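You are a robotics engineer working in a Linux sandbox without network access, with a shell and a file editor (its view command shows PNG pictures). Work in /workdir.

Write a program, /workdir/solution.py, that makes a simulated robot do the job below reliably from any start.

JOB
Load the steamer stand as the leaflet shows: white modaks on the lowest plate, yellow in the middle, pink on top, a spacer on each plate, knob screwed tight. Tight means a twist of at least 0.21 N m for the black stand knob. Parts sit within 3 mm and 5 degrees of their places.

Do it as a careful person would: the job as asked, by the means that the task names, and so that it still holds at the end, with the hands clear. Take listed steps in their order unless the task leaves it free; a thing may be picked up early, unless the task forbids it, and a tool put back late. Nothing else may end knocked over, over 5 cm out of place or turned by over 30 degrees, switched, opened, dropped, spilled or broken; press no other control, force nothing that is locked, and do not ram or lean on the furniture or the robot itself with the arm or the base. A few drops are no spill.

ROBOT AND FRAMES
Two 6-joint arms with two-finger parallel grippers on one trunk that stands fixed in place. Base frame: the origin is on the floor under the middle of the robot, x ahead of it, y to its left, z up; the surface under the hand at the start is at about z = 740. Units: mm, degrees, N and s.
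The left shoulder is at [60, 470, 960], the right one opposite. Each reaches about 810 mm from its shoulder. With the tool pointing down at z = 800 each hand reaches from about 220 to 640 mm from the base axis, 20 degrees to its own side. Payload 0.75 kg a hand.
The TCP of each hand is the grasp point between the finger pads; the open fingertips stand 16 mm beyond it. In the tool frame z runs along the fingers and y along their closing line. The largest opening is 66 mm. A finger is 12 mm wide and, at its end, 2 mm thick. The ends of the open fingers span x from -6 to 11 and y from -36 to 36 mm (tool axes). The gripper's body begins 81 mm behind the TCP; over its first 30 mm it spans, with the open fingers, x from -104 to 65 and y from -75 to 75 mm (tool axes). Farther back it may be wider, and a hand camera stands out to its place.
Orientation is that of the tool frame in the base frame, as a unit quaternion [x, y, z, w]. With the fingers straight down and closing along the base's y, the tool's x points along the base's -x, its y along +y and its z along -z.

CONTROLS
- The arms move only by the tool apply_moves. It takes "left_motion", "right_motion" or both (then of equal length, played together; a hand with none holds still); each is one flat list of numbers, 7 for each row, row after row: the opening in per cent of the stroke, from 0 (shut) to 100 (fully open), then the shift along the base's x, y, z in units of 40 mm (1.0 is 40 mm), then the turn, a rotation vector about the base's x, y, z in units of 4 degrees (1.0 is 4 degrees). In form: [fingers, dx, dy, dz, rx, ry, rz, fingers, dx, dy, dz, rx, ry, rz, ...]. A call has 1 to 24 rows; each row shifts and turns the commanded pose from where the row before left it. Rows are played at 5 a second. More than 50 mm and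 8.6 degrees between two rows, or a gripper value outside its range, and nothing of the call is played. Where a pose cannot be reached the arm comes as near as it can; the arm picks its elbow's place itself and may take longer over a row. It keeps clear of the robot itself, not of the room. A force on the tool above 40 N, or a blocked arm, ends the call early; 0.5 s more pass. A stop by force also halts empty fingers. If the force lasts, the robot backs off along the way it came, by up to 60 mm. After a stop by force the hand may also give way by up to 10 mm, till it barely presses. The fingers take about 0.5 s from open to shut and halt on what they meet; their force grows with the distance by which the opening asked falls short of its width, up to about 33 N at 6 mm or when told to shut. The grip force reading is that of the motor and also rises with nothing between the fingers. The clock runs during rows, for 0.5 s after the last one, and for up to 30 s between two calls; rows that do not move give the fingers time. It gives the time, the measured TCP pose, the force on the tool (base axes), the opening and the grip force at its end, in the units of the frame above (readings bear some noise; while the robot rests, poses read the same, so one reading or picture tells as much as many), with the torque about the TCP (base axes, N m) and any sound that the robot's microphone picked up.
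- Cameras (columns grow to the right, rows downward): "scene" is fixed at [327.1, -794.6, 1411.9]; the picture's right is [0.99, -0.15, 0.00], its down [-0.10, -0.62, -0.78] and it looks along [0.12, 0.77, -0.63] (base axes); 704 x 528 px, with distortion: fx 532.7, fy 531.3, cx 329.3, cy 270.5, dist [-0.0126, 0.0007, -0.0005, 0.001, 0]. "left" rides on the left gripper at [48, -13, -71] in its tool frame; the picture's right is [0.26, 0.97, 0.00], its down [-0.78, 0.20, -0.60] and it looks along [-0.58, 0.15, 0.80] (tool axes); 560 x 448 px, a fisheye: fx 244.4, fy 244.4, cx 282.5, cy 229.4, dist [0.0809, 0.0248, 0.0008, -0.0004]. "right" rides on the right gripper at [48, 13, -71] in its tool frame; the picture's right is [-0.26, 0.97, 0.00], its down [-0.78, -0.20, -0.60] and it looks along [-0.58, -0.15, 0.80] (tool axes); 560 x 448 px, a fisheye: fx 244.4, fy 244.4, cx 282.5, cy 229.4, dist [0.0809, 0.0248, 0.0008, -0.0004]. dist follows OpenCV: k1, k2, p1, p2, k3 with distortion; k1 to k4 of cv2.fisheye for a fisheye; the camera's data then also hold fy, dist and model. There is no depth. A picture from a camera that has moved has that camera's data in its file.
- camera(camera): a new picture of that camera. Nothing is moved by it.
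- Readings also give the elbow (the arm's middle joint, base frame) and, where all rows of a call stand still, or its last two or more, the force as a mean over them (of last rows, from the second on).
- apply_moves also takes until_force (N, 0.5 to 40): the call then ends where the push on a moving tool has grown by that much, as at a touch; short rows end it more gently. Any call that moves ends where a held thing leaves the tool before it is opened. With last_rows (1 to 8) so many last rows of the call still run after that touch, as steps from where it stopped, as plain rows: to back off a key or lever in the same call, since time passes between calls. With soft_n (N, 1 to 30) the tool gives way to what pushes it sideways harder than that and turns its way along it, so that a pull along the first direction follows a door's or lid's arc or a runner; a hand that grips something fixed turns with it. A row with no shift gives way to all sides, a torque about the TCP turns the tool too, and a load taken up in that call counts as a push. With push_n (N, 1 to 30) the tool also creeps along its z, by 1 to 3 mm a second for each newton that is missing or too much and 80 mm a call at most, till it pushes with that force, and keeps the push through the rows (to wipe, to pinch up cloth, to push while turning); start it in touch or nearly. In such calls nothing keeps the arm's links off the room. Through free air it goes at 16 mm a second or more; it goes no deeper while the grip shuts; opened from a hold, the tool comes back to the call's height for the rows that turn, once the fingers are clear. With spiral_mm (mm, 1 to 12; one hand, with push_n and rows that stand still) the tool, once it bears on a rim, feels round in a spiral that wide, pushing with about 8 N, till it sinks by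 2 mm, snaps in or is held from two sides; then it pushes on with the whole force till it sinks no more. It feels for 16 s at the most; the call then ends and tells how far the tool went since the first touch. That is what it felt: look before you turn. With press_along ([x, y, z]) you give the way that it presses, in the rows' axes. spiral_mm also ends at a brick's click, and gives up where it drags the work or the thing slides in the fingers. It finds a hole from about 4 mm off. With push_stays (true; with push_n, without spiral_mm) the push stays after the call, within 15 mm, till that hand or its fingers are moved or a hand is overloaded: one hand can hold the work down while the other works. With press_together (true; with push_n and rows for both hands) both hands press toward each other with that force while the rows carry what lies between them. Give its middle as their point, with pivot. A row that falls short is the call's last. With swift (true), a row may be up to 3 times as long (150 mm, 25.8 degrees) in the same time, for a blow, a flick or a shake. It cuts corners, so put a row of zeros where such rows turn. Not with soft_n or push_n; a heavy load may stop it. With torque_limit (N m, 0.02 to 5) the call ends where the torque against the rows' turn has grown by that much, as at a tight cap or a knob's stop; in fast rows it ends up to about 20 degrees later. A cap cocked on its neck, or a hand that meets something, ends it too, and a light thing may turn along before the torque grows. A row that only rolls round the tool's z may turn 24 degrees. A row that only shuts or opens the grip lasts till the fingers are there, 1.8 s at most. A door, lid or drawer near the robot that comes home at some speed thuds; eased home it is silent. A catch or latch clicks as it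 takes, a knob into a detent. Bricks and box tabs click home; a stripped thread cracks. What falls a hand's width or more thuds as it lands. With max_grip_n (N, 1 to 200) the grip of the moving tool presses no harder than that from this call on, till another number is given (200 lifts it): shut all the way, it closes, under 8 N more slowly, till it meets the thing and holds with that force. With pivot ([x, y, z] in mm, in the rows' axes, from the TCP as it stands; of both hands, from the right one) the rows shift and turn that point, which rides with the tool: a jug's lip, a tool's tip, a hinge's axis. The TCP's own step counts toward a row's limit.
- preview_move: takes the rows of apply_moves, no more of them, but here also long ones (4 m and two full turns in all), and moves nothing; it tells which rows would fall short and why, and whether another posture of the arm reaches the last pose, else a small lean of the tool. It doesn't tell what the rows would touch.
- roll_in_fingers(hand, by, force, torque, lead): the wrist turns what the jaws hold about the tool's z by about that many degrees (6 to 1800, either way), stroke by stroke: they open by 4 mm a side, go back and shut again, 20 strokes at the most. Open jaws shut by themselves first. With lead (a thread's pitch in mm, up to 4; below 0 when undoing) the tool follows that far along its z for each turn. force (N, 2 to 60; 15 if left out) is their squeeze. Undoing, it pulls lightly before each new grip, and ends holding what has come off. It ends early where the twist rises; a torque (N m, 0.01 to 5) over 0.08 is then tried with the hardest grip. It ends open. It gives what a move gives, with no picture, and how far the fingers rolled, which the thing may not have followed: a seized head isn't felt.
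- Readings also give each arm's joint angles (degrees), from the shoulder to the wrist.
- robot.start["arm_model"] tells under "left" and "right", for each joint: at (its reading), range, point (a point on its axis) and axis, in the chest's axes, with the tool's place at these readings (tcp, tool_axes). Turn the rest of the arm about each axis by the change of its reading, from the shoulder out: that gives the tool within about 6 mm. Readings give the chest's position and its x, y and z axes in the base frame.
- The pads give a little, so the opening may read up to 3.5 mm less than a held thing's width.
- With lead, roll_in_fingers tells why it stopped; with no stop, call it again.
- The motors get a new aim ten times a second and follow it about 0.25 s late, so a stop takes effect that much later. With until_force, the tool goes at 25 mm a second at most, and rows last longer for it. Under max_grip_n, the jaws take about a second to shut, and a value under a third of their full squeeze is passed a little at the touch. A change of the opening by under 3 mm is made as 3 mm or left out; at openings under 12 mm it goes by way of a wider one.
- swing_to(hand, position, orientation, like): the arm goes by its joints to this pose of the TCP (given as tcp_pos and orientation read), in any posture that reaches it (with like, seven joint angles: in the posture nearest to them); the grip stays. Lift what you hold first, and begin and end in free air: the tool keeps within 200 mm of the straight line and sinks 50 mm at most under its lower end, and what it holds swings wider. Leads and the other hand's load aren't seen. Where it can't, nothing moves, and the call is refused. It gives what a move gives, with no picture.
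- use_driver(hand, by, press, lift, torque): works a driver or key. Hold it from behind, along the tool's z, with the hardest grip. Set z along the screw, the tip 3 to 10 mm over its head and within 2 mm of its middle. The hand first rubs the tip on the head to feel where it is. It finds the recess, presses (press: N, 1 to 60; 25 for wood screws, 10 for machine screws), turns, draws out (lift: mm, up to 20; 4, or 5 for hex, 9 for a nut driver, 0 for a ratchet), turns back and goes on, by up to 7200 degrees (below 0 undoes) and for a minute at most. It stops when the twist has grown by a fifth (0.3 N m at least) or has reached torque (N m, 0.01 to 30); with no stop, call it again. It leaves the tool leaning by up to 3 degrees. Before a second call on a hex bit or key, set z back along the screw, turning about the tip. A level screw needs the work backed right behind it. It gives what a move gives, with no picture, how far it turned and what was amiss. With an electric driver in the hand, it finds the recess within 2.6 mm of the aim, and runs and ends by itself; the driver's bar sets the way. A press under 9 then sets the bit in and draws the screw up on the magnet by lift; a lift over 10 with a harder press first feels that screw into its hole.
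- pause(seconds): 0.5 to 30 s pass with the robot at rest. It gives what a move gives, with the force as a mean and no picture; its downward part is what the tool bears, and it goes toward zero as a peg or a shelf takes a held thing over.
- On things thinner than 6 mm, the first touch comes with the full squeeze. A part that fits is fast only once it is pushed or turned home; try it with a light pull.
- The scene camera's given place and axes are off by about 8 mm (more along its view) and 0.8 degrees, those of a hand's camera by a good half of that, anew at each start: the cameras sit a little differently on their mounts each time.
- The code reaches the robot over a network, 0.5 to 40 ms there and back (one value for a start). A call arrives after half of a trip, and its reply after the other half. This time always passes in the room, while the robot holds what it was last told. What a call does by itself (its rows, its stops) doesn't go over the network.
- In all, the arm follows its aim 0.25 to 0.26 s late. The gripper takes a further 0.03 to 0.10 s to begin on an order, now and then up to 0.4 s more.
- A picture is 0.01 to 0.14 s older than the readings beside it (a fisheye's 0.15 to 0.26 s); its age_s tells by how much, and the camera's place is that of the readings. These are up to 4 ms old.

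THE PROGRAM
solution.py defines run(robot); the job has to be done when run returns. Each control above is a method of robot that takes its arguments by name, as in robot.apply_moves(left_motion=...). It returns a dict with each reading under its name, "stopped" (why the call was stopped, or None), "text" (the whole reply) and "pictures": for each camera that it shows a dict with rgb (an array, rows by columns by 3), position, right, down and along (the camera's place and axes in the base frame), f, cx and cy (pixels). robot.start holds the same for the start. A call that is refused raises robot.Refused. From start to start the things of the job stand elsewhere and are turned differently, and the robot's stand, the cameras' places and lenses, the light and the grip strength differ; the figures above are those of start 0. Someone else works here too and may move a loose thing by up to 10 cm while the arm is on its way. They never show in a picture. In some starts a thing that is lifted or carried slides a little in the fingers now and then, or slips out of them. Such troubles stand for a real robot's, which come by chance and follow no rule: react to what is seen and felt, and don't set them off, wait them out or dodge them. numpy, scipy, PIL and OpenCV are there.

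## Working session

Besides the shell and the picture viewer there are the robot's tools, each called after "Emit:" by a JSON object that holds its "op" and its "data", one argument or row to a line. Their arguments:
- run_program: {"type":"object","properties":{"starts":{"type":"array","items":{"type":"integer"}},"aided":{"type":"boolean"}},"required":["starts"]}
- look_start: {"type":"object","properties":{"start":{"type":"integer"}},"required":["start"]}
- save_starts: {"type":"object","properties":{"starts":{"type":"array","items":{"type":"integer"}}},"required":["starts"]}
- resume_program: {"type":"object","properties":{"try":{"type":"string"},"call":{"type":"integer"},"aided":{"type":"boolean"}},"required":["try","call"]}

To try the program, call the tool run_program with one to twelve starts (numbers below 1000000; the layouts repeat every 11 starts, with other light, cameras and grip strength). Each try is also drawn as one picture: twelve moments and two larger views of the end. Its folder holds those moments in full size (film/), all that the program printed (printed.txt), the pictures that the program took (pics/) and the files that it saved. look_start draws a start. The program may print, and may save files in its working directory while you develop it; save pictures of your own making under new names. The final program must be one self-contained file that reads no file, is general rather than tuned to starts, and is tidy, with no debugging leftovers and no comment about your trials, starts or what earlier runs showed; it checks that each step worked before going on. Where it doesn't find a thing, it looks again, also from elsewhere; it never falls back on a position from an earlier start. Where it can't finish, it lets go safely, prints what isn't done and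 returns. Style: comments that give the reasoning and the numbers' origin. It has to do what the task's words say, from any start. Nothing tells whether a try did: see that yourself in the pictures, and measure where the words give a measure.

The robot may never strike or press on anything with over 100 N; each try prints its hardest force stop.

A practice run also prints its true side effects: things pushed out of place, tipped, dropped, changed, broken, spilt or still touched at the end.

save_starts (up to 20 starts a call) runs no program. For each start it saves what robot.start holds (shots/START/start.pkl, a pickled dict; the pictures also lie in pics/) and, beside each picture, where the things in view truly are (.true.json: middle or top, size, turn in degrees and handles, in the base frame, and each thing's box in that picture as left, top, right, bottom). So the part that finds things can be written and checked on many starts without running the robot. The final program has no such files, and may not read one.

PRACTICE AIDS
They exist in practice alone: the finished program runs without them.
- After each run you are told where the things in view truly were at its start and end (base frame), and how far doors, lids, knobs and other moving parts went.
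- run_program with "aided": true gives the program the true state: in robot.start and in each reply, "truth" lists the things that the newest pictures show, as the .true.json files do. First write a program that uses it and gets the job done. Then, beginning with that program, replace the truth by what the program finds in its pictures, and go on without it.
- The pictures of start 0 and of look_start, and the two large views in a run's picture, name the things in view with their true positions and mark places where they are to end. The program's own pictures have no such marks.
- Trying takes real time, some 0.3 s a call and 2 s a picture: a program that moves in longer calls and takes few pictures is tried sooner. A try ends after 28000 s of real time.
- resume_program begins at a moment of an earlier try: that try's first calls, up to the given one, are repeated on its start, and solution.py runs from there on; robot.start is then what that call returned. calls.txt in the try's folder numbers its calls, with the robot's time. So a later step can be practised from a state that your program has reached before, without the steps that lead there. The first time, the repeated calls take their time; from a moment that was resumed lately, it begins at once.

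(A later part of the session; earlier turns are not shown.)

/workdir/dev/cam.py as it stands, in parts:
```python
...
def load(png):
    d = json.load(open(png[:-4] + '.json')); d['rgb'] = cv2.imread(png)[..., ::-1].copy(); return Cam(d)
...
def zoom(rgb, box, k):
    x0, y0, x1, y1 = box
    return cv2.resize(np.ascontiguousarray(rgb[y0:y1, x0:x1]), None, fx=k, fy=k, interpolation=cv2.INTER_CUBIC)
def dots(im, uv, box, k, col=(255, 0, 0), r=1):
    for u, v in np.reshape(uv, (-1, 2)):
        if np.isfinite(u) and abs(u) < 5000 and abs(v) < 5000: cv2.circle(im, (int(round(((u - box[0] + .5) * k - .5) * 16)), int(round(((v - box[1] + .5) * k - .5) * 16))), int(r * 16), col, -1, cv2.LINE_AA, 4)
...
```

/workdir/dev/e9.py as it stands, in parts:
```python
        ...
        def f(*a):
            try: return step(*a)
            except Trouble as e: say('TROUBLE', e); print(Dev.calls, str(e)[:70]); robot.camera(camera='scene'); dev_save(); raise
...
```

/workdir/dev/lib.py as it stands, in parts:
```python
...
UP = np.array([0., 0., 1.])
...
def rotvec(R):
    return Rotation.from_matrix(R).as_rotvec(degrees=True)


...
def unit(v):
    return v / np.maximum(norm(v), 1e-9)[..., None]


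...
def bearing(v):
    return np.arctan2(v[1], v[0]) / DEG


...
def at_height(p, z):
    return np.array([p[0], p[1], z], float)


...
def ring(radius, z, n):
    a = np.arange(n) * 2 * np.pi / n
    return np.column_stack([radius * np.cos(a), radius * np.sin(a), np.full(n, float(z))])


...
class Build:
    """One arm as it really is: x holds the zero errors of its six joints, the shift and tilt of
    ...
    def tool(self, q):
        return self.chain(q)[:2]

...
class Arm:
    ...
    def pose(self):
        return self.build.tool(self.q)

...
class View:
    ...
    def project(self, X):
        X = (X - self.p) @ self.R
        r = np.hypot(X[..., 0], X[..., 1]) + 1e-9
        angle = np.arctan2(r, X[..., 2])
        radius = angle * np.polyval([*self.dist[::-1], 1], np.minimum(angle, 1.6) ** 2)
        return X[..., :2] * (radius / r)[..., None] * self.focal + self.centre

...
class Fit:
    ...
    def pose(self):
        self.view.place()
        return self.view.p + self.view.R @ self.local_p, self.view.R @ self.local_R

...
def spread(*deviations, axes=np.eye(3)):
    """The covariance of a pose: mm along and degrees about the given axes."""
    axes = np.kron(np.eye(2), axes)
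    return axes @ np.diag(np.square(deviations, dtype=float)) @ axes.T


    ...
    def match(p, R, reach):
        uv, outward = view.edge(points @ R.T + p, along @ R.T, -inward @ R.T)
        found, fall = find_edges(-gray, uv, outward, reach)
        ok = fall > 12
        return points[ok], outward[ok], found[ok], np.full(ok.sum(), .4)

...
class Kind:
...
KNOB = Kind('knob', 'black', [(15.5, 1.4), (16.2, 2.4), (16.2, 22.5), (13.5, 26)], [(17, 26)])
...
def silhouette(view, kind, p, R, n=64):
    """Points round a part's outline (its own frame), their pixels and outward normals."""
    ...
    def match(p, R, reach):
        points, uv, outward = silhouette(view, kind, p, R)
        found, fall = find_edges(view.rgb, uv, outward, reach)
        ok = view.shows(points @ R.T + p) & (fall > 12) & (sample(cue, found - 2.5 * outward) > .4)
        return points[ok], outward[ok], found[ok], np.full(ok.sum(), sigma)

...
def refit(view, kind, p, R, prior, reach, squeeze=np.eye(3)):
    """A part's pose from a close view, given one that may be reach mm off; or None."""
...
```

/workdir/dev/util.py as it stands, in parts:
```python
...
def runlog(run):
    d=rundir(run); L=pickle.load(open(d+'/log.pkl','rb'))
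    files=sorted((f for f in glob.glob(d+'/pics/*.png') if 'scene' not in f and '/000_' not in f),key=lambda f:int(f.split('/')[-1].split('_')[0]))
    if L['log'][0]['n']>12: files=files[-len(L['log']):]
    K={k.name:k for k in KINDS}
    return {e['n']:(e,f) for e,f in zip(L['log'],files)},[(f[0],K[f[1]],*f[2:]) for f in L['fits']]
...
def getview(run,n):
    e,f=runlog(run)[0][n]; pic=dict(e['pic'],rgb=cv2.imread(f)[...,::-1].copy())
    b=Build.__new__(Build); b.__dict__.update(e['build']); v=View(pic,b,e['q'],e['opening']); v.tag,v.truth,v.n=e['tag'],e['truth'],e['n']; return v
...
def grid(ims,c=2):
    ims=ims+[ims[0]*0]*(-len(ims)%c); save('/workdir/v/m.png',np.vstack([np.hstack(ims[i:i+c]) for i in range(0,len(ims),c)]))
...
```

Emit:
{"op": "run_program", "data": {
  "starts": [11,13,15,17,18,20],
  "aided": true
}}

```text
start 11: the program ran to its end; ended at 1666 s after 846 calls; force stops 0; side effects: none; picture: runs/027_start11/film.png
truly, at the start (base frame, mm): steamer stand foot middle [551.0, -63.0, 840.0], turned -96.0 degrees; steamer plate middle [435.0, 147.0, 750.0], turned -78.0 degrees; brass spacer middle [369.0, 281.0, 756.0], turned -13.0 degrees; white modak middle [387.0, -437.0, 764.0], turned 1.0 degrees; white modak middle [345.0, -300.0, 764.0], turned -73.0 degrees; white modak middle [551.0, -236.0, 764.0], turned -100.0 degrees; white modak middle [573.0, -305.0, 764.0], turned -63.0 degrees; steamer plate middle [692.0, 129.0, 750.0], turned -85.0 degrees; brass spacer middle [506.0, 394.0, 756.0], turned 106.0 degrees; yellow modak middle [594.0, -374.0, 764.0], turned -26.0 degrees; yellow modak middle [504.0, -326.0, 764.0], turned -174.0 degrees; yellow modak middle [456.0, -416.0, 764.0], turned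 112.0 degrees; yellow modak middle [483.0, -257.0, 764.0], turned 149.0 degrees; steamer plate middle [681.0, 376.0, 750.0], turned 145.0 degrees; brass spacer middle [302.0, 220.0, 756.0], turned 136.0 degrees; pink modak middle [414.0, -278.0, 764.0], turned 38.0 degrees
truly, at the end (base frame, mm): steamer stand foot middle [314.0, -23.0, 840.0], turned -77.0 degrees; steamer plate middle [314.0, -23.0, 780.0], turned 149.0 degrees; white modak middle [326.0, -72.0, 794.0], turned -82.0 degrees; white modak middle [266.0, -35.0, 794.0], turned 57.0 degrees; steamer plate middle [314.0, -23.0, 884.0], turned -33.0 degrees; brass spacer middle [314.0, -23.0, 910.0], turned 77.0 degrees; yellow modak middle [364.0, -12.0, 845.0], turned 70.0 degrees; yellow modak middle [325.0, -73.0, 846.0], turned -121.0 degrees; yellow modak middle [267.0, -33.0, 846.0], turned -79.0 degrees; steamer plate middle [315.0, -23.0, 832.0], turned 57.0 degrees; pink modak middle [364.0, -12.0, 897.0], turned -154.0 degrees; pink modak middle [304.0, 25.0, 897.0], turned -28.0 degrees; pink modak middle [265.0, -33.0, 897.0], turned -125.0 degrees; pink modak middle [324.0, -72.0, 897.0], turned 48.0 degrees; black stand knob middle [314.0, -23.0, 939.0], turned -123.0 degrees; steel tray with a banana leaf middle [469.0, -337.0, 744.0], turned -73.0 degrees
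697 the hand does not get to the knob

start 13: the program ran to its end; ended at 1801 s after 870 calls; force stops 0; side effects: none; picture: runs/027_start13/film.png
truly, at the start (base frame, mm): steamer stand foot middle [448.0, -66.0, 840.0], turned 160.0 degrees; steamer plate middle [458.0, 172.0, 750.0], turned -87.0 degrees; brass spacer middle [407.0, 404.0, 756.0], turned 109.0 degrees; white modak middle [450.0, -427.0, 764.0], turned -18.0 degrees; white modak middle [455.0, -283.0, 764.0], turned -92.0 degrees; white modak middle [671.0, -290.0, 764.0], turned -119.0 degrees; white modak middle [668.0, -362.0, 764.0], turned -82.0 degrees; steamer plate middle [689.0, 114.0, 750.0], turned -75.0 degrees; brass spacer middle [520.0, 390.0, 756.0], turned -3.0 degrees; yellow modak middle [666.0, -434.0, 764.0], turned -45.0 degrees; yellow modak middle [596.0, -359.0, 764.0], turned 167.0 degrees; yellow modak middle [522.0, -429.0, 764.0], turned 93.0 degrees; yellow modak middle [599.0, -287.0, 764.0], turned 130.0 degrees; steamer plate middle [758.0, 330.0, 750.0], turned -79.0 degrees; brass spacer middle [462.0, 327.0, 756.0], turned -130.0 degrees; pink modak middle [527.0, -285.0, 764.0], turned 19.0 degrees
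truly, at the end (base frame, mm): steamer stand foot middle [309.0, -16.0, 840.0], turned 174.0 degrees; steamer plate middle [309.0, -17.0, 780.0], turned 149.0 degrees; white modak middle [260.0, -29.0, 794.0], turned 40.0 degrees; white modak middle [321.0, -65.0, 794.0], turned -7.0 degrees; steamer plate middle [308.0, -16.0, 884.0], turned 155.0 degrees; brass spacer middle [308.0, -17.0, 910.0], turned 16.0 degrees; yellow modak middle [327.0, -65.0, 846.0], turned -151.0 degrees; yellow modak middle [263.0, -35.0, 846.0], turned -93.0 degrees; steamer plate middle [309.0, -17.0, 832.0], turned 157.0 degrees; pink modak middle [356.0, 2.0, 897.0], turned -161.0 degrees; pink modak middle [325.0, -63.0, 897.0], turned 146.0 degrees; pink modak middle [291.0, 31.0, 897.0], turned -169.0 degrees; pink modak middle [260.0, -35.0, 897.0], turned -58.0 degrees; black stand knob middle [309.0, -16.0, 939.0], turned -116.0 degrees; steel tray with a banana leaf middle [561.0, -358.0, 744.0], turned -92.0 degrees
162 the white modak is not where it was
351 the plate is not where it was
460 no plate is within reach
512 the plate is not in the fingers as it should be

start 15: the program ran to its end; ended at 1698 s after 826 calls; force stops 0; side effects: none; picture: runs/027_start15/film.png
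truly, at the start (base frame, mm): steamer stand foot middle [529.0, -82.0, 840.0], turned 57.0 degrees; steamer plate middle [410.0, 126.0, 750.0], turned -90.0 degrees; brass spacer middle [479.0, 320.0, 756.0], turned 104.0 degrees; white modak middle [484.0, -390.0, 764.0], turned -16.0 degrees; white modak middle [483.0, -246.0, 764.0], turned -90.0 degrees; white modak middle [699.0, -245.0, 764.0], turned -117.0 degrees; white modak middle [699.0, -317.0, 764.0], turned -80.0 degrees; steamer plate middle [616.0, 159.0, 750.0], turned -78.0 degrees; brass spacer middle [427.0, 244.0, 756.0], turned -132.0 degrees; yellow modak middle [700.0, -389.0, 764.0], turned -43.0 degrees; yellow modak middle [627.0, -317.0, 764.0], turned 169.0 degrees; yellow modak middle [556.0, -389.0, 764.0], turned 95.0 degrees; yellow modak middle [627.0, -245.0, 764.0], turned 132.0 degrees; steamer plate middle [754.0, 402.0, 750.0], turned -121.0 degrees; brass spacer middle [592.0, 347.0, 756.0], turned 82.0 degrees; pink modak middle [555.0, -245.0, 764.0], turned 21.0 degrees
truly, at the end (base frame, mm): steamer stand foot middle [319.0, -27.0, 840.0], turned 77.0 degrees; steamer plate middle [318.0, -27.0, 780.0], turned 150.0 degrees; white modak middle [270.0, -39.0, 794.0], turned 37.0 degrees; white modak middle [331.0, -74.0, 794.0], turned 23.0 degrees; steamer plate middle [319.0, -27.0, 832.0], turned 150.0 degrees; yellow modak middle [332.0, -75.0, 846.0], turned -160.0 degrees; yellow modak middle [271.0, -40.0, 846.0], turned -103.0 degrees; steamer plate middle [318.0, -26.0, 884.0], turned 150.0 degrees; brass spacer middle [318.0, -27.0, 910.0], turned 33.0 degrees; pink modak middle [269.0, -40.0, 897.0], turned 88.0 degrees; pink modak middle [366.0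, -14.0, 897.0], turned -153.0 degrees; pink modak middle [305.0, 22.0, 897.0], turned 5.0 degrees; pink modak middle [332.0, -74.0, 897.0], turned 24.0 degrees; black stand knob middle [319.0, -27.0, 939.0], turned -70.0 degrees; steel tray with a banana leaf middle [591.0, -317.0, 744.0], turned -90.0 degrees
164 the white modak is not where it was

start 17: the program ran to its end; ended at 1334 s after 640 calls; force stops 0; side effects: none; picture: runs/027_start17/film.png
truly, at the start (base frame, mm): steamer stand foot middle [646.0, -110.0, 840.0], turned 93.0 degrees; steamer plate middle [388.0, 36.0, 750.0], turned 47.0 degrees; brass spacer middle [370.0, 220.0, 756.0], turned -30.0 degrees; white modak middle [488.0, -421.0, 764.0], turned -12.0 degrees; white modak middle [478.0, -277.0, 764.0], turned -86.0 degrees; white modak middle [694.0, -263.0, 764.0], turned -113.0 degrees; white modak middle [698.0, -335.0, 764.0], turned -76.0 degrees; steamer plate middle [680.0, 85.0, 750.0], turned -70.0 degrees; brass spacer middle [417.0, 232.0, 756.0], turned -122.0 degrees; yellow modak middle [703.0, -406.0, 764.0], turned -39.0 degrees; yellow modak middle [627.0, -339.0, 764.0], turned 173.0 degrees; yellow modak middle [560.0, -416.0, 764.0], turned 99.0 degrees; yellow modak middle [622.0, -268.0, 764.0], turned 136.0 degrees; steamer plate middle [696.0, 284.0, 750.0], turned -54.0 degrees; brass spacer middle [486.0, 381.0, 756.0], turned -152.0 degrees; pink modak middle [550.0, -272.0, 764.0], turned 25.0 degrees
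truly, at the end (base frame, mm): steamer stand foot middle [305.0, -11.0, 840.0], turned 123.0 degrees; steamer plate middle [305.0, -11.0, 780.0], turned -117.0 degrees; brass spacer middle [368.0, 218.0, 756.0], turned -26.0 degrees; white modak middle [257.0, -26.0, 794.0], turned 158.0 degrees; white modak middle [290.0, 37.0, 794.0], turned -43.0 degrees; white modak middle [321.0, -58.0, 794.0], turned -5.0 degrees; steamer plate middle [680.0, 85.0, 750.0], turned -70.0 degrees; brass spacer middle [306.0, -11.0, 858.0], turned -103.0 degrees; yellow modak middle [294.0, 38.0, 846.0], turned -52.0 degrees; yellow modak middle [316.0, -59.0, 846.0], turned -169.0 degrees; yellow modak middle [257.0, -21.0, 846.0], turned -69.0 degrees; yellow modak middle [353.0, -1.0, 846.0], turned -82.0 degrees; steamer plate middle [306.0, -11.0, 832.0], turned -123.0 degrees; pink modak middle [550.0, -272.0, 764.0], turned 25.0 degrees; pink modak middle [555.0, -344.0, 764.0], turned 62.0 degrees; pink modak middle [631.0, -411.0, 764.0], turned -150.0 degrees
327 the left arm was stopped: stopped in row 7 (left hand): the held thing
467 no plate is within reach
486 no plate is within reach
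505 no plate is within reach
524 no plate is within reach
543 no plate is within reach
562 no plate is within reach
581 no plate is within reach
600 no plate is within reach
619 no plate is within reach
638 no plate is within reach
FAILED <run_path>.Trouble: no plate is within reach

start 18: the program ran to its end; ended at 2022 s after 976 calls; force stops 0; side effects: none; picture: runs/027_start18/film.png
truly, at the start (base frame, mm): steamer stand foot middle [530.0, 35.0, 840.0], turned -88.0 degrees; steamer plate middle [422.0, 212.0, 750.0], turned -93.0 degrees; brass spacer middle [340.0, 478.0, 756.0], turned 19.0 degrees; white modak middle [344.0, -287.0, 764.0], turned -23.0 degrees; white modak middle [362.0, -144.0, 764.0], turned -97.0 degrees; white modak middle [576.0, -172.0, 764.0], turned -124.0 degrees; white modak middle [567.0, -243.0, 764.0], turned -87.0 degrees; steamer plate middle [686.0, 221.0, 750.0], turned -87.0 degrees; brass spacer middle [606.0, 418.0, 756.0], turned -158.0 degrees; yellow modak middle [558.0, -314.0, 764.0], turned -50.0 degrees; yellow modak middle [496.0, -234.0, 764.0], turned 162.0 degrees; yellow modak middle [415.0, -296.0, 764.0], turned 88.0 degrees; yellow modak middle [505.0, -162.0, 764.0], turned 125.0 degrees; steamer plate middle [741.0, 465.0, 750.0], turned 13.0 degrees; brass spacer middle [486.0, 395.0, 756.0], turned -65.0 degrees; pink modak middle [434.0, -153.0, 764.0], turned 14.0 degrees
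truly, at the end (base frame, mm): steamer stand foot middle [305.0, -14.0, 840.0], turned -75.0 degrees; steamer plate middle [304.0, -14.0, 780.0], turned -24.0 degrees; brass spacer middle [305.0, -14.0, 910.0], turned -114.0 degrees; white modak middle [259.0, -33.0, 794.0], turned 130.0 degrees; white modak middle [286.0, 32.0, 794.0], turned -61.0 degrees; white modak middle [322.0, -60.0, 794.0], turned 39.0 degrees; steamer plate middle [305.0, -14.0, 832.0], turned 150.0 degrees; yellow modak middle [352.0, -2.0, 846.0], turned 3.0 degrees; yellow modak middle [256.0, -27.0, 846.0], turned -78.0 degrees; yellow modak middle [292.0, 33.0, 846.0], turned -3.0 degrees; yellow modak middle [317.0, -64.0, 846.0], turned 161.0 degrees; steamer plate middle [305.0, -14.0, 884.0], turned -30.0 degrees; pink modak middle [292.0, 35.0, 898.0], turned -113.0 degrees; pink modak middle [317.0, -65.0, 898.0], turned 115.0 degrees; pink modak middle [354.0, 0.0, 898.0], turned 18.0 degrees; pink modak middle [257.0, -26.0, 898.0], turned -78.0 degrees
81 the rod is not where it was
130 the left arm was stopped: stopped in row 7 (left hand): the held thing
659 the knob does not sit on the rod
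694 no knob is in sight
729 no knob is in sight
764 no knob is in sight
799 no knob is in sight
834 no knob is in sight
869 no knob is in sight
904 no knob is in sight
939 no knob is in sight
974 no knob is in sight
FAILED <run_path>.Trouble: no knob is in sight

start 20: the program ran to its end; ended at 1502 s after 741 calls; force stops 0; side effects: none; picture: runs/027_start20/film.png
truly, at the start (base frame, mm): steamer stand foot middle [620.0, -84.0, 840.0], turned -124.0 degrees; steamer plate middle [462.0, 125.0, 750.0], turned -81.0 degrees; brass spacer middle [448.0, 333.0, 756.0], turned 11.0 degrees; white modak middle [455.0, -406.0, 764.0], turned -12.0 degrees; white modak middle [446.0, -262.0, 764.0], turned -86.0 degrees; white modak middle [661.0, -248.0, 764.0], turned -113.0 degrees; white modak middle [666.0, -319.0, 764.0], turned -76.0 degrees; steamer plate middle [680.0, 135.0, 750.0], turned -70.0 degrees; brass spacer middle [497.0, 328.0, 756.0], turned -142.0 degrees; yellow modak middle [671.0, -391.0, 764.0], turned -39.0 degrees; yellow modak middle [594.0, -324.0, 764.0], turned 173.0 degrees; yellow modak middle [527.0, -401.0, 764.0], turned 99.0 degrees; yellow modak middle [590.0, -252.0, 764.0], turned 136.0 degrees; steamer plate middle [717.0, 355.0, 750.0], turned -49.0 degrees; brass spacer middle [390.0, 396.0, 756.0], turned -150.0 degrees; pink modak middle [518.0, -257.0, 764.0], turned 25.0 degrees
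truly, at the end (base frame, mm): steamer stand foot middle [310.0, -17.0, 840.0], turned -100.0 degrees; steamer plate middle [311.0, -17.0, 780.0], turned -119.0 degrees; white modak middle [263.0, -32.0, 794.0], turned 41.0 degrees; white modak middle [325.0, -64.0, 794.0], turned -8.0 degrees; steamer plate middle [311.0, -17.0, 832.0], turned -123.0 degrees; brass spacer middle [310.0, -17.0, 910.0], turned -127.0 degrees; yellow modak middle [320.0, -67.0, 846.0], turned -163.0 degrees; yellow modak middle [262.0, -28.0, 846.0], turned -94.0 degrees; yellow modak middle [360.0, -8.0, 846.0], turned -62.0 degrees; steamer plate middle [310.0, -17.0, 884.0], turned -121.0 degrees; pink modak middle [298.0, 32.0, 897.0], turned -84.0 degrees; pink modak middle [322.0, -67.0, 897.0], turned 145.0 degrees; pink modak middle [261.0, -30.0, 897.0], turned 155.0 degrees; pink modak middle [358.0, -5.0, 897.0], turned 124.0 degrees; black stand knob middle [310.0, -17.0, 939.0], turned 47.0 degrees; steel tray with a banana leaf middle [558.0, -327.0, 744.0], turned -86.0 degrees
```

```bash
cd /workdir; awk -F'[][ ]' '$2>=620 && $2<=662' runs/027_start18/trace.txt | cut -c1-200; echo; awk -F'[][ ]' '$2>=670 && $2<=735' runs/027_start11/trace.txt | grep -v -E "roll (-?[0-9]|[0-9]{2}|1[0-3][0-9]|-1[0-3][0-9]|-[0-9]{2}) " | cut -c1-160 | head -40
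```

```text
[620 1305s]    see_plate<carry_modak plate [310.2 -12.2 874.4] lean 0.1 d [-0.2 -0.5  0.4 -0.2  0.1  0. ] holes 15 | est-true [-0.2  0.7  0.4] tilt 0
[620 1305s]    see_modak<carry_modak pink modak [322.9 -60.4 878.6] lean 0.2 d [ 0.3  0.8  0.1 -0.  -0.2  3.8] seen 1.00 share 0.72 fill 0.99 | est-true [-0.9  1.4  0.6] tilt 0
[620 1305s]  -> placed [-0.2 -0.3  0.1] True TRUE [ 0.7 -0.1  0. ] tilt 0
[621 1311s] CHECKPOINT 10 MB 339 cpu 65
[621 1311s] thread knob 
[621 1311s] locate_rod h-40 t52
[623 1316s]    rod 0.23 at 39
[625 1319s]    rod 0.86 at 59
[627 1322s]    rod 1.17 at 76
[627 1322s]  -> locate_rod [309.3 -10.7 740. ]
[627 1322s] take left knob [384.  334.3 740. ] h65 t52
[631 1330s]    sight<take knob [383.5 331.3 741.6] lean 0.2 d [-0.5 -3.   1.6  0.1 -0.2  4.5] seen 1.00 share 0.77 fill 1.00 
[633 1335s]    settle True 1 [ 0.3 -0.7 -0.  -0.5 -0.2 -0.2]
[634 1335s]    sight<take knob [383.5 331.6 739.2] lean 0.3 d [ 0.   0.4 -2.4 -0.4  0.1 -0.2] seen 1.00 share 0.45 fill 1.00 
[635 1337s]    settle True 1 [ 0.   0.2  0.1 -0.  -0.2 -0.1]
[636 1337s]    sight<take knob [383.6 332.1 739.3] lean 0.7 d [ 0.1  0.5  0.1 -0.4  0.2 -1.1] seen 1.00 share 0.69 fill 1.00 
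[637 1339s]    shut 30.8 32.7 q [ -48.   40.  111.   52.   67. -149.]
[639 1342s]    check_hold<take knob [383.6 332.4 788.8] lean 1.1 d [ 0.4  0.4  0.5  0.   0.3 -0.3] seen 0.88 share 0.79 fill 1.00 hold [16.9 -0.2 17.1] 
[642 1349s]    check_hold<put_on_rod knob [308.2 -14.5 965.1] lean 0.6 d [ 0.  -0.1 -0.  -0.3  0.5  0.3] seen 0.88 share 0.73 fill 0.98 hold [16.9 -0.2 17.2] 
[646 1356s]    settle True 3 [-0.5  0.1 -0.9  0.4  0.1 -0. ]
[647 1358s]    sink 9.0 [ 1.  -0.8 -5.8] F [1.0, -4.9, 1.0]
[648 1363s]    sink 14.0 0.6 [ 2.  -2.5 -0.3] F [0.3, -3.4, 6.8]
[649 1367s]    sink 24.0 1.5 [ 3.9 -4.6 -2. ] F [1.9, -4.3, 8.2]
[653 1374s]    see_seated<put_on_rod knob NO FIT [309.3 -10.7 933. ] 
[655 1377s]    see_seated<thread knob NO FIT [309.3 -10.7 933. ] 
[657 1381s]    see_seated<thread knob NO FIT [309.3 -10.7 933. ] 
[659 1385s]    see_seated<thread knob NO FIT [309.3 -10.7 933. ] 
[659 1385s] TROUBLE the knob does not sit on the rod
[660 1385s] recover
[660 1385s] search left

[670 1353s]    roll -150 -149.8 [315.3 -17.6 953.4] M -0.12 43.8
[672 1356s]    settle True 2 [-0.7 -0.5  1.3  0.4  0.4  0.4]
[673 1358s]    shut 30.7 32.9 q [  60.   36.   58.   -1.   89. -149.]
[685 1379s]    roll 141 140.3 [314.6 -18.5 946.2] M 0.14 30.7
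[686 1380s]    roll 150 149.2 [314.7 -18.5 946.1] M 0.14 30.7
[687 1381s]    roll 149 149.2 [314.6 -18.5 946.1] M -0.12 30.7
[689 1386s]    roll -150 -150.0 [315.1 -20.4 939.6] M -0.11 43.7
[697 1398s]    settle False 8 [ 1.4  2.3 -0.3  0.7  0.4 -0.3]
[697 1398s] TROUBLE the hand does not get to the knob
[698 1398s] recover
[702 1412s] search right
[711 1430s] thread knob 
[712 1432s] tighten
[713 1433s] knob_height
[715 1438s]    see_plate<knob_height plate [313.9 -19.8 874.2] lean 0.1 d [-0.3 -1.1  0.1 -0.1 -0.  -0. ] holes 19 | est-true [ 0.7 -2.1  0.2] tilt 0
[715 1438s]    knob_height<tighten knob [314.  -19.7 933.5] lean 0.2 d [ 0.  -0.   3.4 -0.  -0.  -0. ] seen 1.00 share 0.75 fill 1.00 | est-true [ 0.7 -2.   1.5
[715 1438s]  -> knob_height 7.365782870233147
[717 1443s]    roll -150 -150.1 [314.  -20.2 950.3] M -0.11 43.7
[717 1443s]    settle True 0 [-0.1  0.4 -1.3  0.3  0.4 -0. ]
[718 1445s]    shut 29.5 33.2 q [  60.   35.   59.   -2.   89. -150.]
[731 1467s]    roll 150 148.9 [314.3 -20.1 948.9] M 0.15 29.5
[732 1468s]    roll 149 148.6 [314.2 -20.2 948.9] M -0.14 29.5
[734 1473s]    roll -150 -150.6 [315.7 -19.5 942.5] M -0.13 44.5
```

View /workdir/runs/027_start18/film.png

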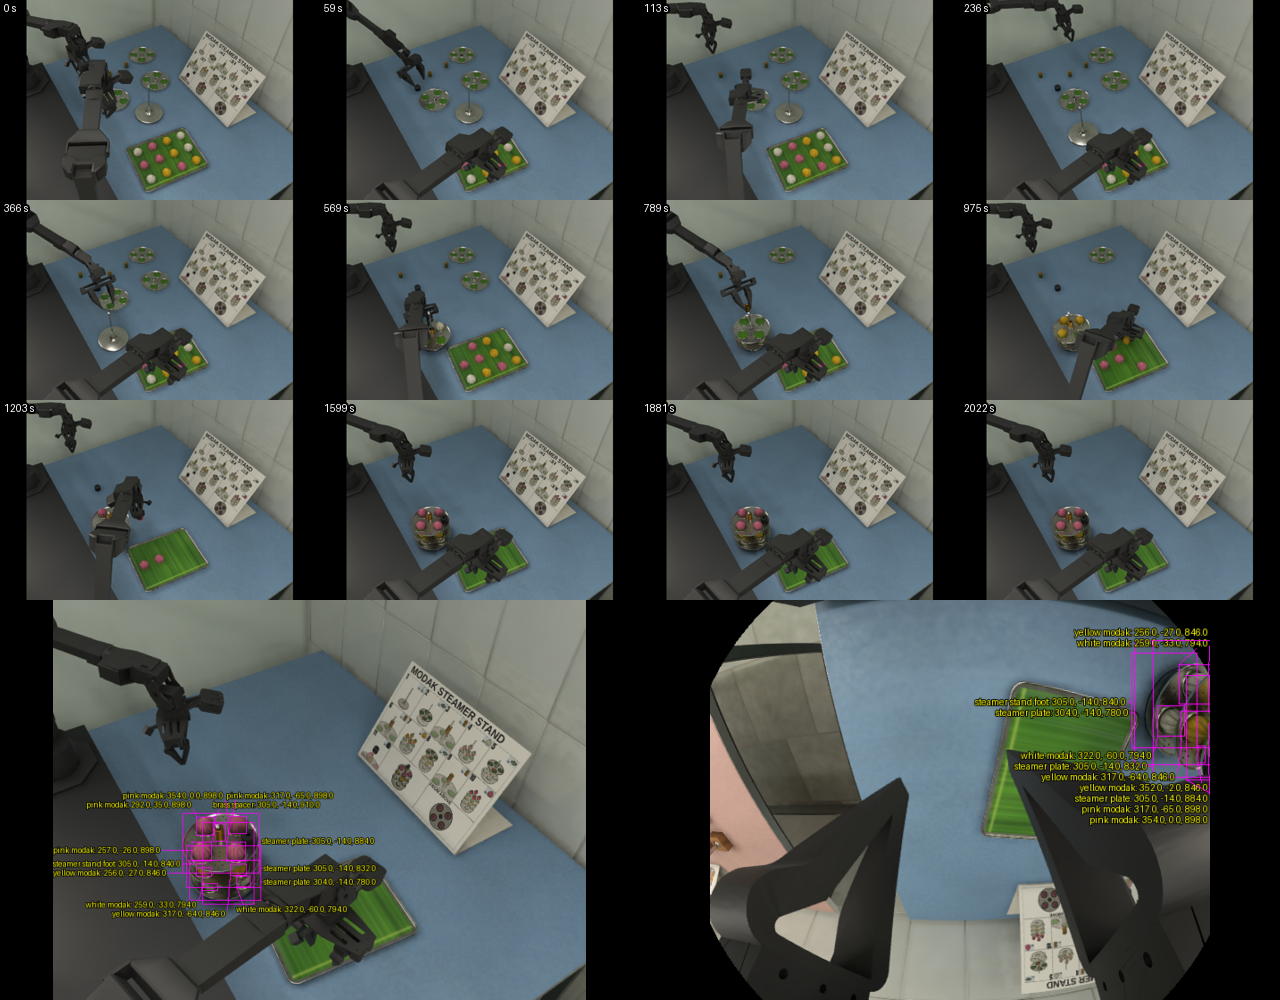

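```bash
cd /workdir && for d in runs/026_start* runs/027_start*; do echo -n "$d: "; awk '/ thread /{k=$4} /sink 9.0/{printf "\n   %s %s", k, $0} /sink (14|24).0/{sub(/.*sink/,""); printf " | %s", $0}' $d/trace.txt | sed 's/F \[[^]]*\]//g; s/\[[0-9]* [0-9]*s\] *//; s/  */ /g' | grep -E "knob" ; done; echo; for d in runs/026_start* runs/027_start*; do awk '/ thread /{k=$4} /sink 9.0/{printf "\n   %s %s", k, $0} /sink (14|24).0/{sub(/.*sink/,""); printf " | %s", $0}' $d/trace.txt | sed 's/F \[[^]]*\]//g; s/\[[0-9]* [0-9]*s\] *//; s/  */ /g' | grep -v knob | grep -E "24.0|9.0 \[[^]]*-[0-5]\.[0-9 ]\]" ; done
```

```text
runs/026_start1:  knob sink 9.0 [ 0.3 -0.4 -8.8] 
runs/026_start10:  knob sink 9.0 [-0.9 0.2 -9.1] 
runs/026_start3:  knob sink 9.0 [ 0.5 1.6 -6.7] | 14.0 0.6 [ 0.2 -0.9 -4.2] 
runs/026_start5:  knob sink 9.0 [ 0.1 -0.5 -8.4] 
runs/026_start8:  knob sink 9.0 [ 0. -0.3 -8.5] 
runs/027_start11:  knob sink 9.0 [ 0.1 -0.3 -3.4] | 14.0 0.6 [ 1. -0.2 -1.1] | 24.0 1.5 [ 0.2 -3.7 -3.2] 
runs/027_start13:  knob sink 9.0 [ 0.4 0.6 -6.9] | 14.0 0.6 [ 0.2 -0.3 -5.4] 
runs/027_start15:  knob sink 9.0 [ 0.2 -0.6 -4. ] | 14.0 0.6 [ 1.1 -2.2 -0.4] | 24.0 1.5 [ 1.4 -5.6 -2.2] 
 knob sink 9.0 [ 0. -0.7 -4.8] | 14.0 0.6 [ 0.3 -0.1 -2. ] | 24.0 1.5 [ 1. -2.2 0.1] 
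 knob sink 9.0 [-0.2 -0.6 -1.6] | 14.0 0.6 [ 1.1 -2.1 -0.9] | 24.0 1.5 [ 0. -1.5 -5.7] 
runs/027_start17: runs/027_start18:  knob sink 9.0 [ 1. -0.8 -5.8] | 14.0 0.6 [ 2. -2.5 -0.3] | 24.0 1.5 [ 3.9 -4.6 -2. ] 
runs/027_start20:  knob sink 9.0 [ 0.3 -0.1 -3.5] | 14.0 0.6 [ 1.2 -3.7 0. ] | 24.0 1.5 [ 1.9 -5.7 -2. ] 
 knob sink 9.0 [ 0.5 0.3 -7.7] 

 spacer sink 9.0 [ 0.5 -1.3 -4.3] | 14.0 0.6 [ 0.3 -1.2 -11.5] | 24.0 1.5 [ 0.2 -0.8 -15.1] 
 spacer sink 9.0 [ 0.5 -0.6 -5.7] | 14.0 0.6 [ 0.5 -0.4 -12. ] 
 spacer sink 9.0 [ 0.3 -0.6 -5. ] | 14.0 0.6 [ -0.4 -2.5 -10.3] | 24.0 1.5 [ 0.5 -0.2 -17.8] 
 spacer sink 9.0 [ 0.3 -0.7 -5.3] | 14.0 0.6 [ 1.4 -0.6 -11.9] 
 plate sink 9.0 [ 0. -0.8 -5.5] | 14.0 0.6 [ 0.1 -1.2 -12.3] 
 spacer sink 9.0 [ 0.6 -0.5 -4.7] | 14.0 0.6 [ 0.5 -0.6 -12.5] 
 spacer sink 9.0 [-0.1 -0.4 -5.2] | 14.0 0.6 [ 0.2 -0.6 -11.8] | 24.0 1.5 [ 0.2 -0.5 -17. ] 
 plate sink 9.0 [-0.3 0.6 -4.5] | 14.0 0.6 [ 1.6 0.5 -13.8] 
 spacer sink 9.0 [ 0.6 -0.5 -7. ] | 14.0 0.6 [ -0.4 -1.5 -10.8] | 24.0 1.5 [ 0.4 -1. -19.5] 
 plate sink 9.0 [ 0.2 -0.2 -3.5] | 14.0 0.6 [ 0.3 -0.5 -0.6] | 24.0 1.5 [-4.2 -2.5 -4. ] 
 plate sink 9.0 [-0.1 -1.3 -5.6] | 14.0 0.6 [ -1.5 -0.7 -11.7] | 24.0 1.5 [ 0. -0.4 -22.4] 
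 spacer sink 9.0 [ 1. -1.5 -4.8] | 14.0 0.6 [ 1.7 -0.1 -12.6] 
 spacer sink 9.0 [ 0.6 -0.3 -4.8] | 14.0 0.6 [ 0.6 -0.5 -12.1] 
 spacer sink 9.0 [ 0. -1.4 -6. ] | 14.0 0.6 [ 0.2 -0.5 -11.9] | 24.0 1.5 [ 0.6 -0.6 -14.4] 
```

```bash
cd /workdir && cat > dev/t64.py <<'E'
from util import *
ims=[]
run='027_start18'
for n in (625,642,653,655):
    v=getview(run,n); p=np.array([309.3,-10.7,945]); u=v.project(p)
    box=(int(u[0])-100,int(u[1])-80,int(u[0])+100,int(u[1])+80); im=zoom(np.pad(v.rgb.clip(0,255).astype(np.uint8),((0,100),(0,100),(0,0))),box,3.5)
    dots(im,v.project(np.vstack([at_height(p,926)+ring(11,0,24),at_height(p,940)+ring(4,0,12)])),box,3.5,(255,0,0),1.5)
    if n==642:
        F=[f for f in runlog(run)[1] if f[0]==n][0]; f=refit(v,*F[1:6]); q,Q=f.pose(); dots(im,v.project(silhouette(v,KNOB,q,Q)[0]@Q.T+q),box,3.5,(0,255,0),1.5)
    ims.append(im)
grid(ims,2)
E
cd dev && python t64.py
```

```text
(no output)
```

View /workdir/v/m.png

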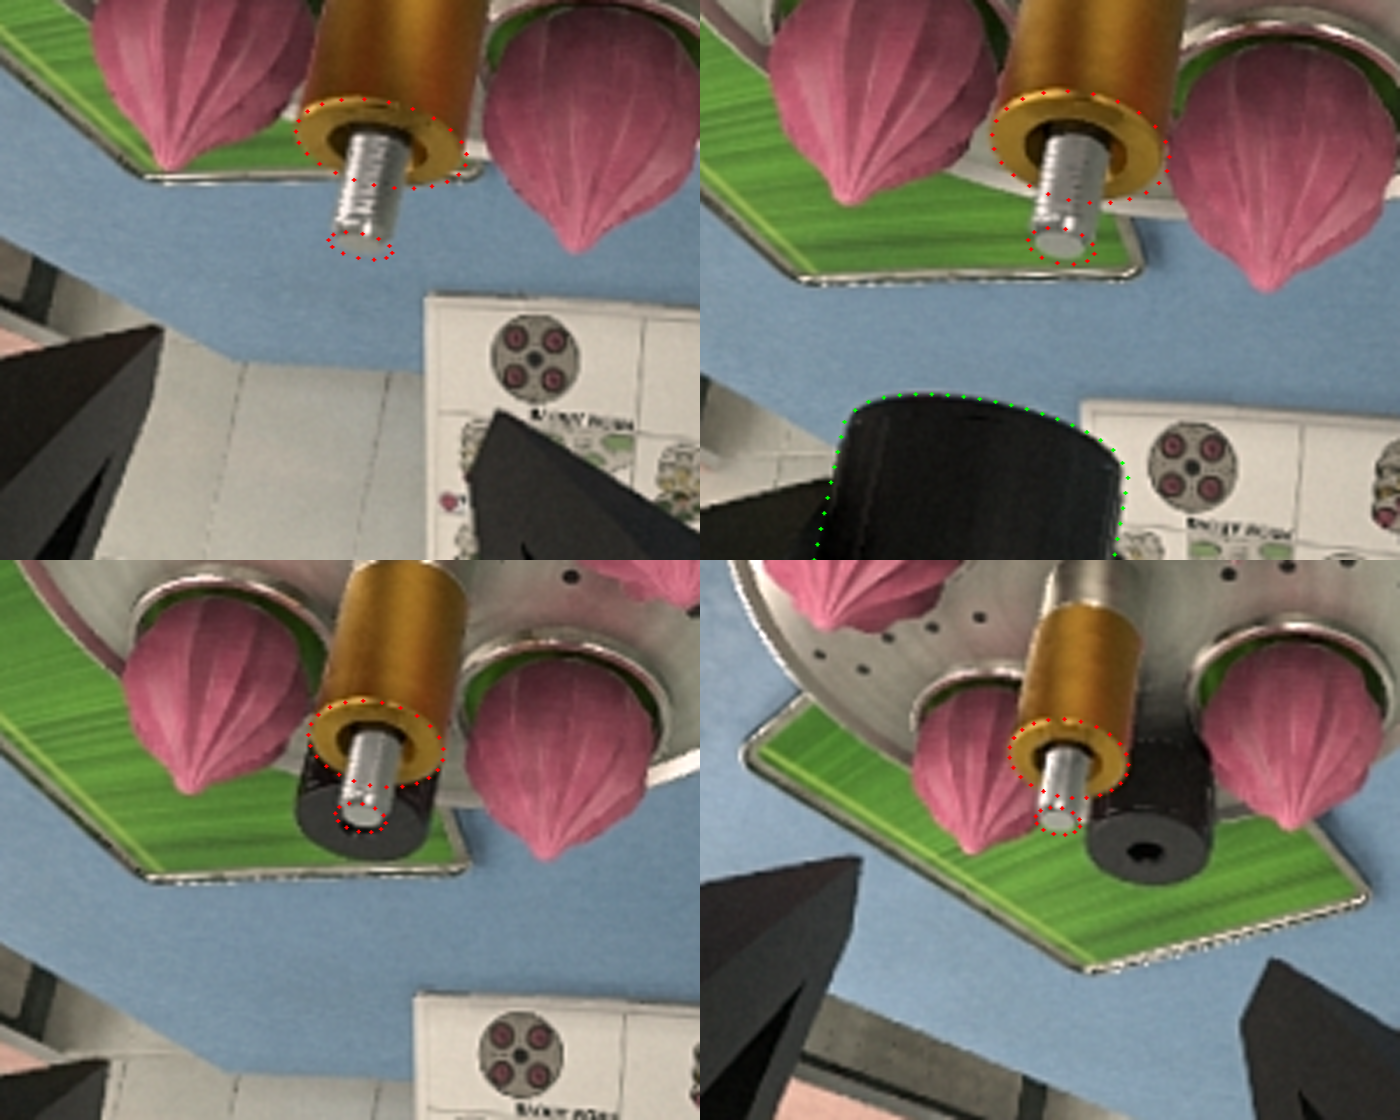

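```bash
cd /workdir && cat > dev/t65.py <<'E'
from util import *
OLD=Kind('knob', 'black', [(15.5, 0), (16.2, 1), (16.2, 21), (13.5, 24.5)], [(17, 25)])
ims=[]
for run in '026_start1 026_start3 026_start5 026_start8 026_start10 027_start11 027_start13 027_start15 027_start18 027_start20'.split():
    Fs=[f for f in runlog(run)[1] if f[1] is KNOB and 'put_on_rod' in f[6] and 'check_hold' in f[6]]
    n,k,p,R,prior,reach,tag=Fs[0]; v=getview(run,n); tp,tR=v.build.tool(v.q); ah=unit(at_height(tR[:,2],0)); out=[]
    for kind in OLD,KNOB:
        for pr in prior,spread(3,.3,3,1.5,2,3,axes=tR):
            f=refit(v,kind,p+(0 if (kind is OLD)==('026' in run) else (1.4 if kind is OLD else -1.4))*UP,R,pr,reach); q,Q=f.pose(); out.append('%.1f/%.1f l%.1f'%((q-tp)@ah,(q-tp)[2]+(1.4 if kind is KNOB else 0),rotvec(Q)@np.cross(UP,ah)))
    print(run,n,'open',v.opening,'prior %.1f/%.1f'%((p-tp)@ah,(p-tp)[2]),out, 'cam',((v.p-q)@ah).round(),(v.p-q)[2].round())
    u=v.project(q+12*UP); box=(int(u[0])-70,int(u[1])-60,int(u[0])+70,int(u[1])+60); im=zoom((255*(v.rgb.clip(0,255)/255)**.5).astype(np.uint8),box,3.4)
    dots(im,v.project(silhouette(v,KNOB,q,Q)[0]@Q.T+q),box,3.4,(0,255,0),1); ims.append(im)
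grid(ims[:3]+ims[5:6]+ims[7:9],3)
E
cd dev && python t65.py; cd ..; for s in 11 13 15 18 20; do grep -E "settle|sink" runs/027_start$s/trace.txt | awk -F'[][ ]' -v c=$(grep "thread knob" runs/027_start$s/trace.txt | head -1 | sed 's/^.//; s/ .*//') '$2>c' | grep -B1 "sink 9" | grep settle | cut -c1-90; grep "see_seated.*knob" runs/027_start$s/trace.txt | head -1 | cut -c1-190; done
```

```text
026_start1 644 open 30.4 prior 3.3/-24.7 ['3.1/-24.6 l1.4', '2.7/-24.5 l1.7', '3.2/-24.6 l1.1', '2.7/-24.5 l1.5'] cam -91.0 31.0
026_start3 566 open 30.4 prior 2.9/-24.8 ['2.9/-25.1 l0.7', '3.1/-25.1 l0.8', '2.9/-25.1 l0.9', '4.0/-25.4 l-0.1'] cam -88.0 32.0
026_start5 579 open 31.0 prior 3.8/-25.0 ['3.8/-25.4 l1.4', '4.1/-25.5 l1.5', '3.8/-25.5 l1.7', '4.3/-25.6 l1.8'] cam -92.0 33.0
026_start8 692 open 31.0 prior 1.7/-22.7 ['1.3/-22.5 l0.3', '0.7/-22.4 l0.4', '1.2/-22.6 l0.7', '0.4/-22.4 l1.0'] cam -78.0 30.0
026_start10 582 open 30.9 prior 2.1/-23.1 ['2.2/-22.9 l-0.3', '2.2/-23.0 l-0.1', '2.2/-23.1 l-0.4', '2.0/-23.0 l0.1'] cam -85.0 30.0
027_start11 655 open 30.9 prior 3.7/-23.7 ['3.7/-22.3 l0.6', '3.8/-22.3 l0.5', '3.5/-22.3 l1.0', '3.4/-22.3 l0.9'] cam -94.0 31.0
027_start13 707 open 30.6 prior 3.8/-23.6 ['4.1/-22.2 l0.9', '5.3/-22.5 l1.0', '3.8/-22.3 l1.4', '5.2/-22.6 l1.2'] cam -94.0 31.0
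027_start15 642 open 30.6 prior 2.5/-25.7 ['2.5/-24.4 l-0.6', '2.3/-24.3 l-0.6', '2.5/-24.3 l-0.9', '1.9/-24.2 l-0.7'] cam -87.0 29.0
027_start18 642 open 30.8 prior 3.4/-23.8 ['3.6/-22.4 l-0.9', '3.8/-22.4 l-0.7', '3.5/-22.4 l-0.5', '4.2/-22.6 l-0.8'] cam -94.0 31.0
027_start20 573 open 30.7 prior 2.2/-23.4 ['2.0/-21.8 l-0.3', '2.2/-21.8 l-0.8', '2.1/-21.8 l-0.8', '1.8/-21.9 l-0.3'] cam -76.0 27.0
[657 1318s]    settle True 1 [-0.2  0.1  1.1 -0.2  0.2  0.7]
[664 1336s]    see_seated<put_on_rod knob [314.2 -15.6 934.2] lean 0.2 d [-0.3  2.5  1.2 -0.2  0.   0.7] seen 1.00 share 0.61 fill 0.91 
[709 1510s]    settle True 1 [ 0.2  0.3 -0.7 -0.1 -0.4  0.2]
[715 1524s]    see_seated<put_on_rod knob [311.1 -12.9 934.6] lean 0.3 d [-0.4  3.2  1.6 -0.2 -0.2 -0. ] seen 1.00 share 0.72 fill 0.99 
[644 1358s]    settle True 1 [ 0.3 -0.1 -0.5  0.1 -0.2  0.1]
[654 1381s]    settle True 4 [-0.1 -0.5 -0.  -0.2  0.1 -0.2]
[670 1413s]    settle False 10 [-0.5 -0.3 -0.4  0.8 -0.2 -0.6]
[677 1432s]    see_seated<put_on_rod knob [317.2 -21.2 933.9] lean 0.2 d [-0.   2.   0.9 -0.2 -0.1  0.7] seen 1.00 share 0.81 fill 1.00 
[646 1356s]    settle True 3 [-0.5  0.1 -0.9  0.4  0.1 -0. ]
[653 1374s]    see_seated<put_on_rod knob NO FIT [309.3 -10.7 933. ] 
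[576 1203s]    settle True 2 [ 0.1  0.4 -0.  -0.4 -0.1  0. ]
[584 1224s]    settle True 2 [ 0.5 -0.1 -0.2 -0.6 -0.1 -0.6]
[589 1233s]    see_seated<put_on_rod knob [312.2 -14.2 934.3] lean 0.1 d [-0.7  1.9  1.3 -0.1 -0.1  5.8] seen 1.00 share 0.66 fill 1.00 
```

View /workdir/v/m.png

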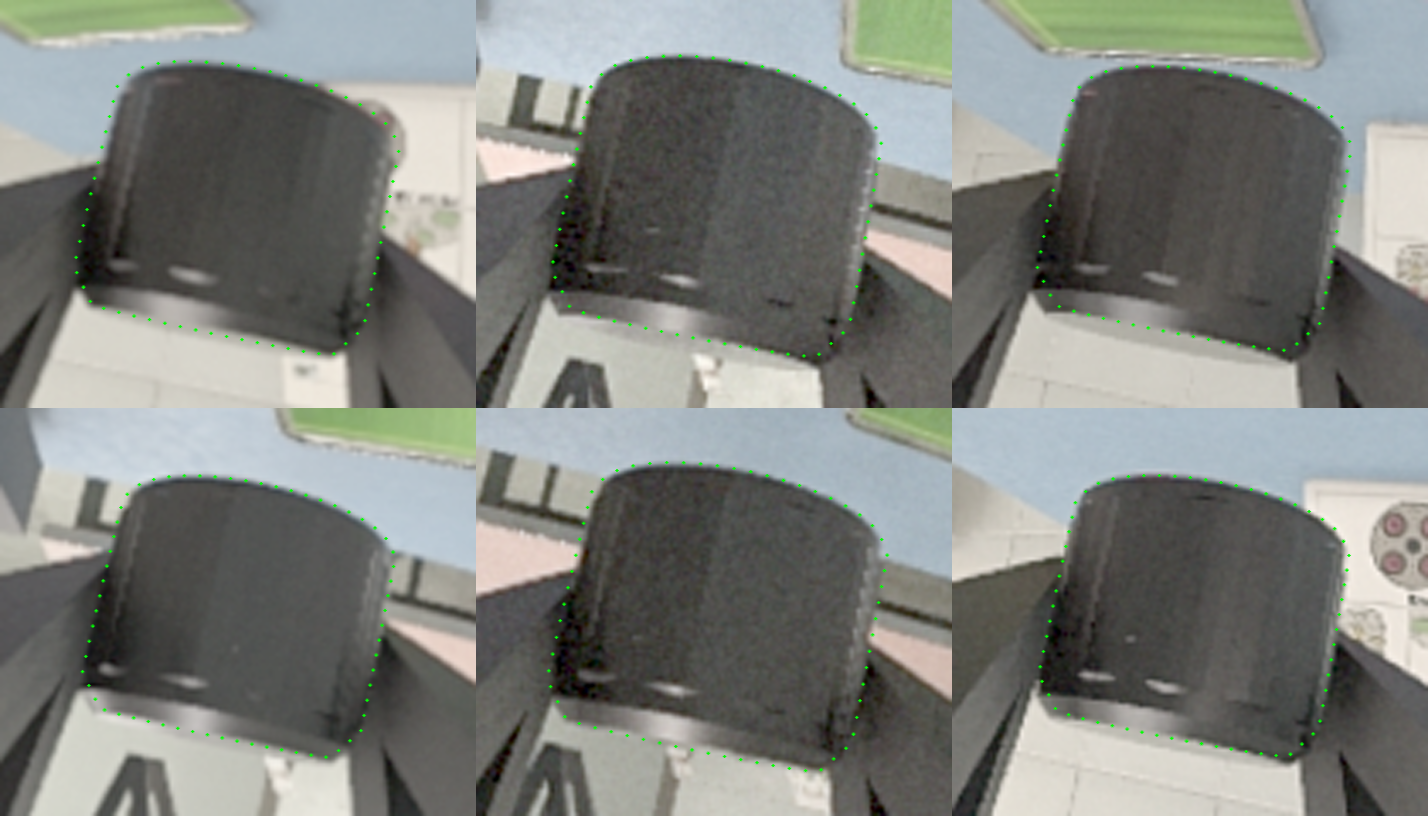

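```bash
cd /workdir && cat > dev/t66.py <<'E'
from util import *
import re
res={}
for d in sorted(glob.glob('/workdir/runs/02[67]_start*')):
    run=d.split('/')[-1]; T=open(d+'/trace.txt').read().split('\n'); rod=None; L=pickle.load(open(d+'/log.pkl','rb')); log={e['n']:e for e in L['log']}; first=False
    for l in T:
        m=re.match(r'\[(\d+) \d+s\]  -> locate_rod \[(.*)\]',l)
        if m: rod=np.array(m[2].split(),float); first=True; continue
        m=re.match(r'\[(\d+) \d+s\]    check_hold<put_on_rod (\w+) \[([^\]]*)\]',l)
        if m and first:
            first=False; e=log[int(m[1])]; est=np.array(m[3].split(),float)-rod; b=Build.__new__(Build); b.__dict__.update(e['build']); ah=unit(at_height(b.tool(e['q'])[1][:,2],0)); ac=np.cross(UP,ah)
            S=[t for t in e['truth'] if 'foot' in t['name']]; K=[t for t in e['truth'] if m[2] in t['name'] and t['centre'][2]>945]
            if S and K:
                tr=np.array(K[0]['centre'])-S[0]['centre']; dz=K[0]['centre'][2]-K[0]['size'][2]/2-(est[2]+740)
                res.setdefault(m[2],[]).append(((tr-est)@ah,(tr-est)@ac,dz))
                if m[2]=='knob': print(run,'true-est along %.1f across %.1f z %.1f'%res[m[2]][-1],'heading %.0f'%bearing(ah))
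            elif m[2]=='knob': print(run,'no truth')
for k,v in res.items(): v=np.array(v); print(k,len(v),v.mean(0),v.std(0))
E
cd dev && python t66.py
```

```text
026_start1 true-est along 1.4 across -0.0 z -0.1 heading -34
026_start10 true-est along 0.4 across 0.1 z -0.8 heading -35
026_start3 no truth
026_start5 no truth
026_start8 true-est along 0.2 across -0.4 z -0.8 heading -105
027_start11 no truth
027_start13 no truth
027_start15 no truth
027_start18 no truth
027_start20 no truth
plate 33 [ 0.19 -0.09 -0.13] [1.36 0.57 0.47]
spacer 32 [-1.1  -0.23 -0.02] [0.99 0.57 0.51]
knob 3 [ 0.67 -0.11 -0.57] [0.5  0.18 0.33]
```

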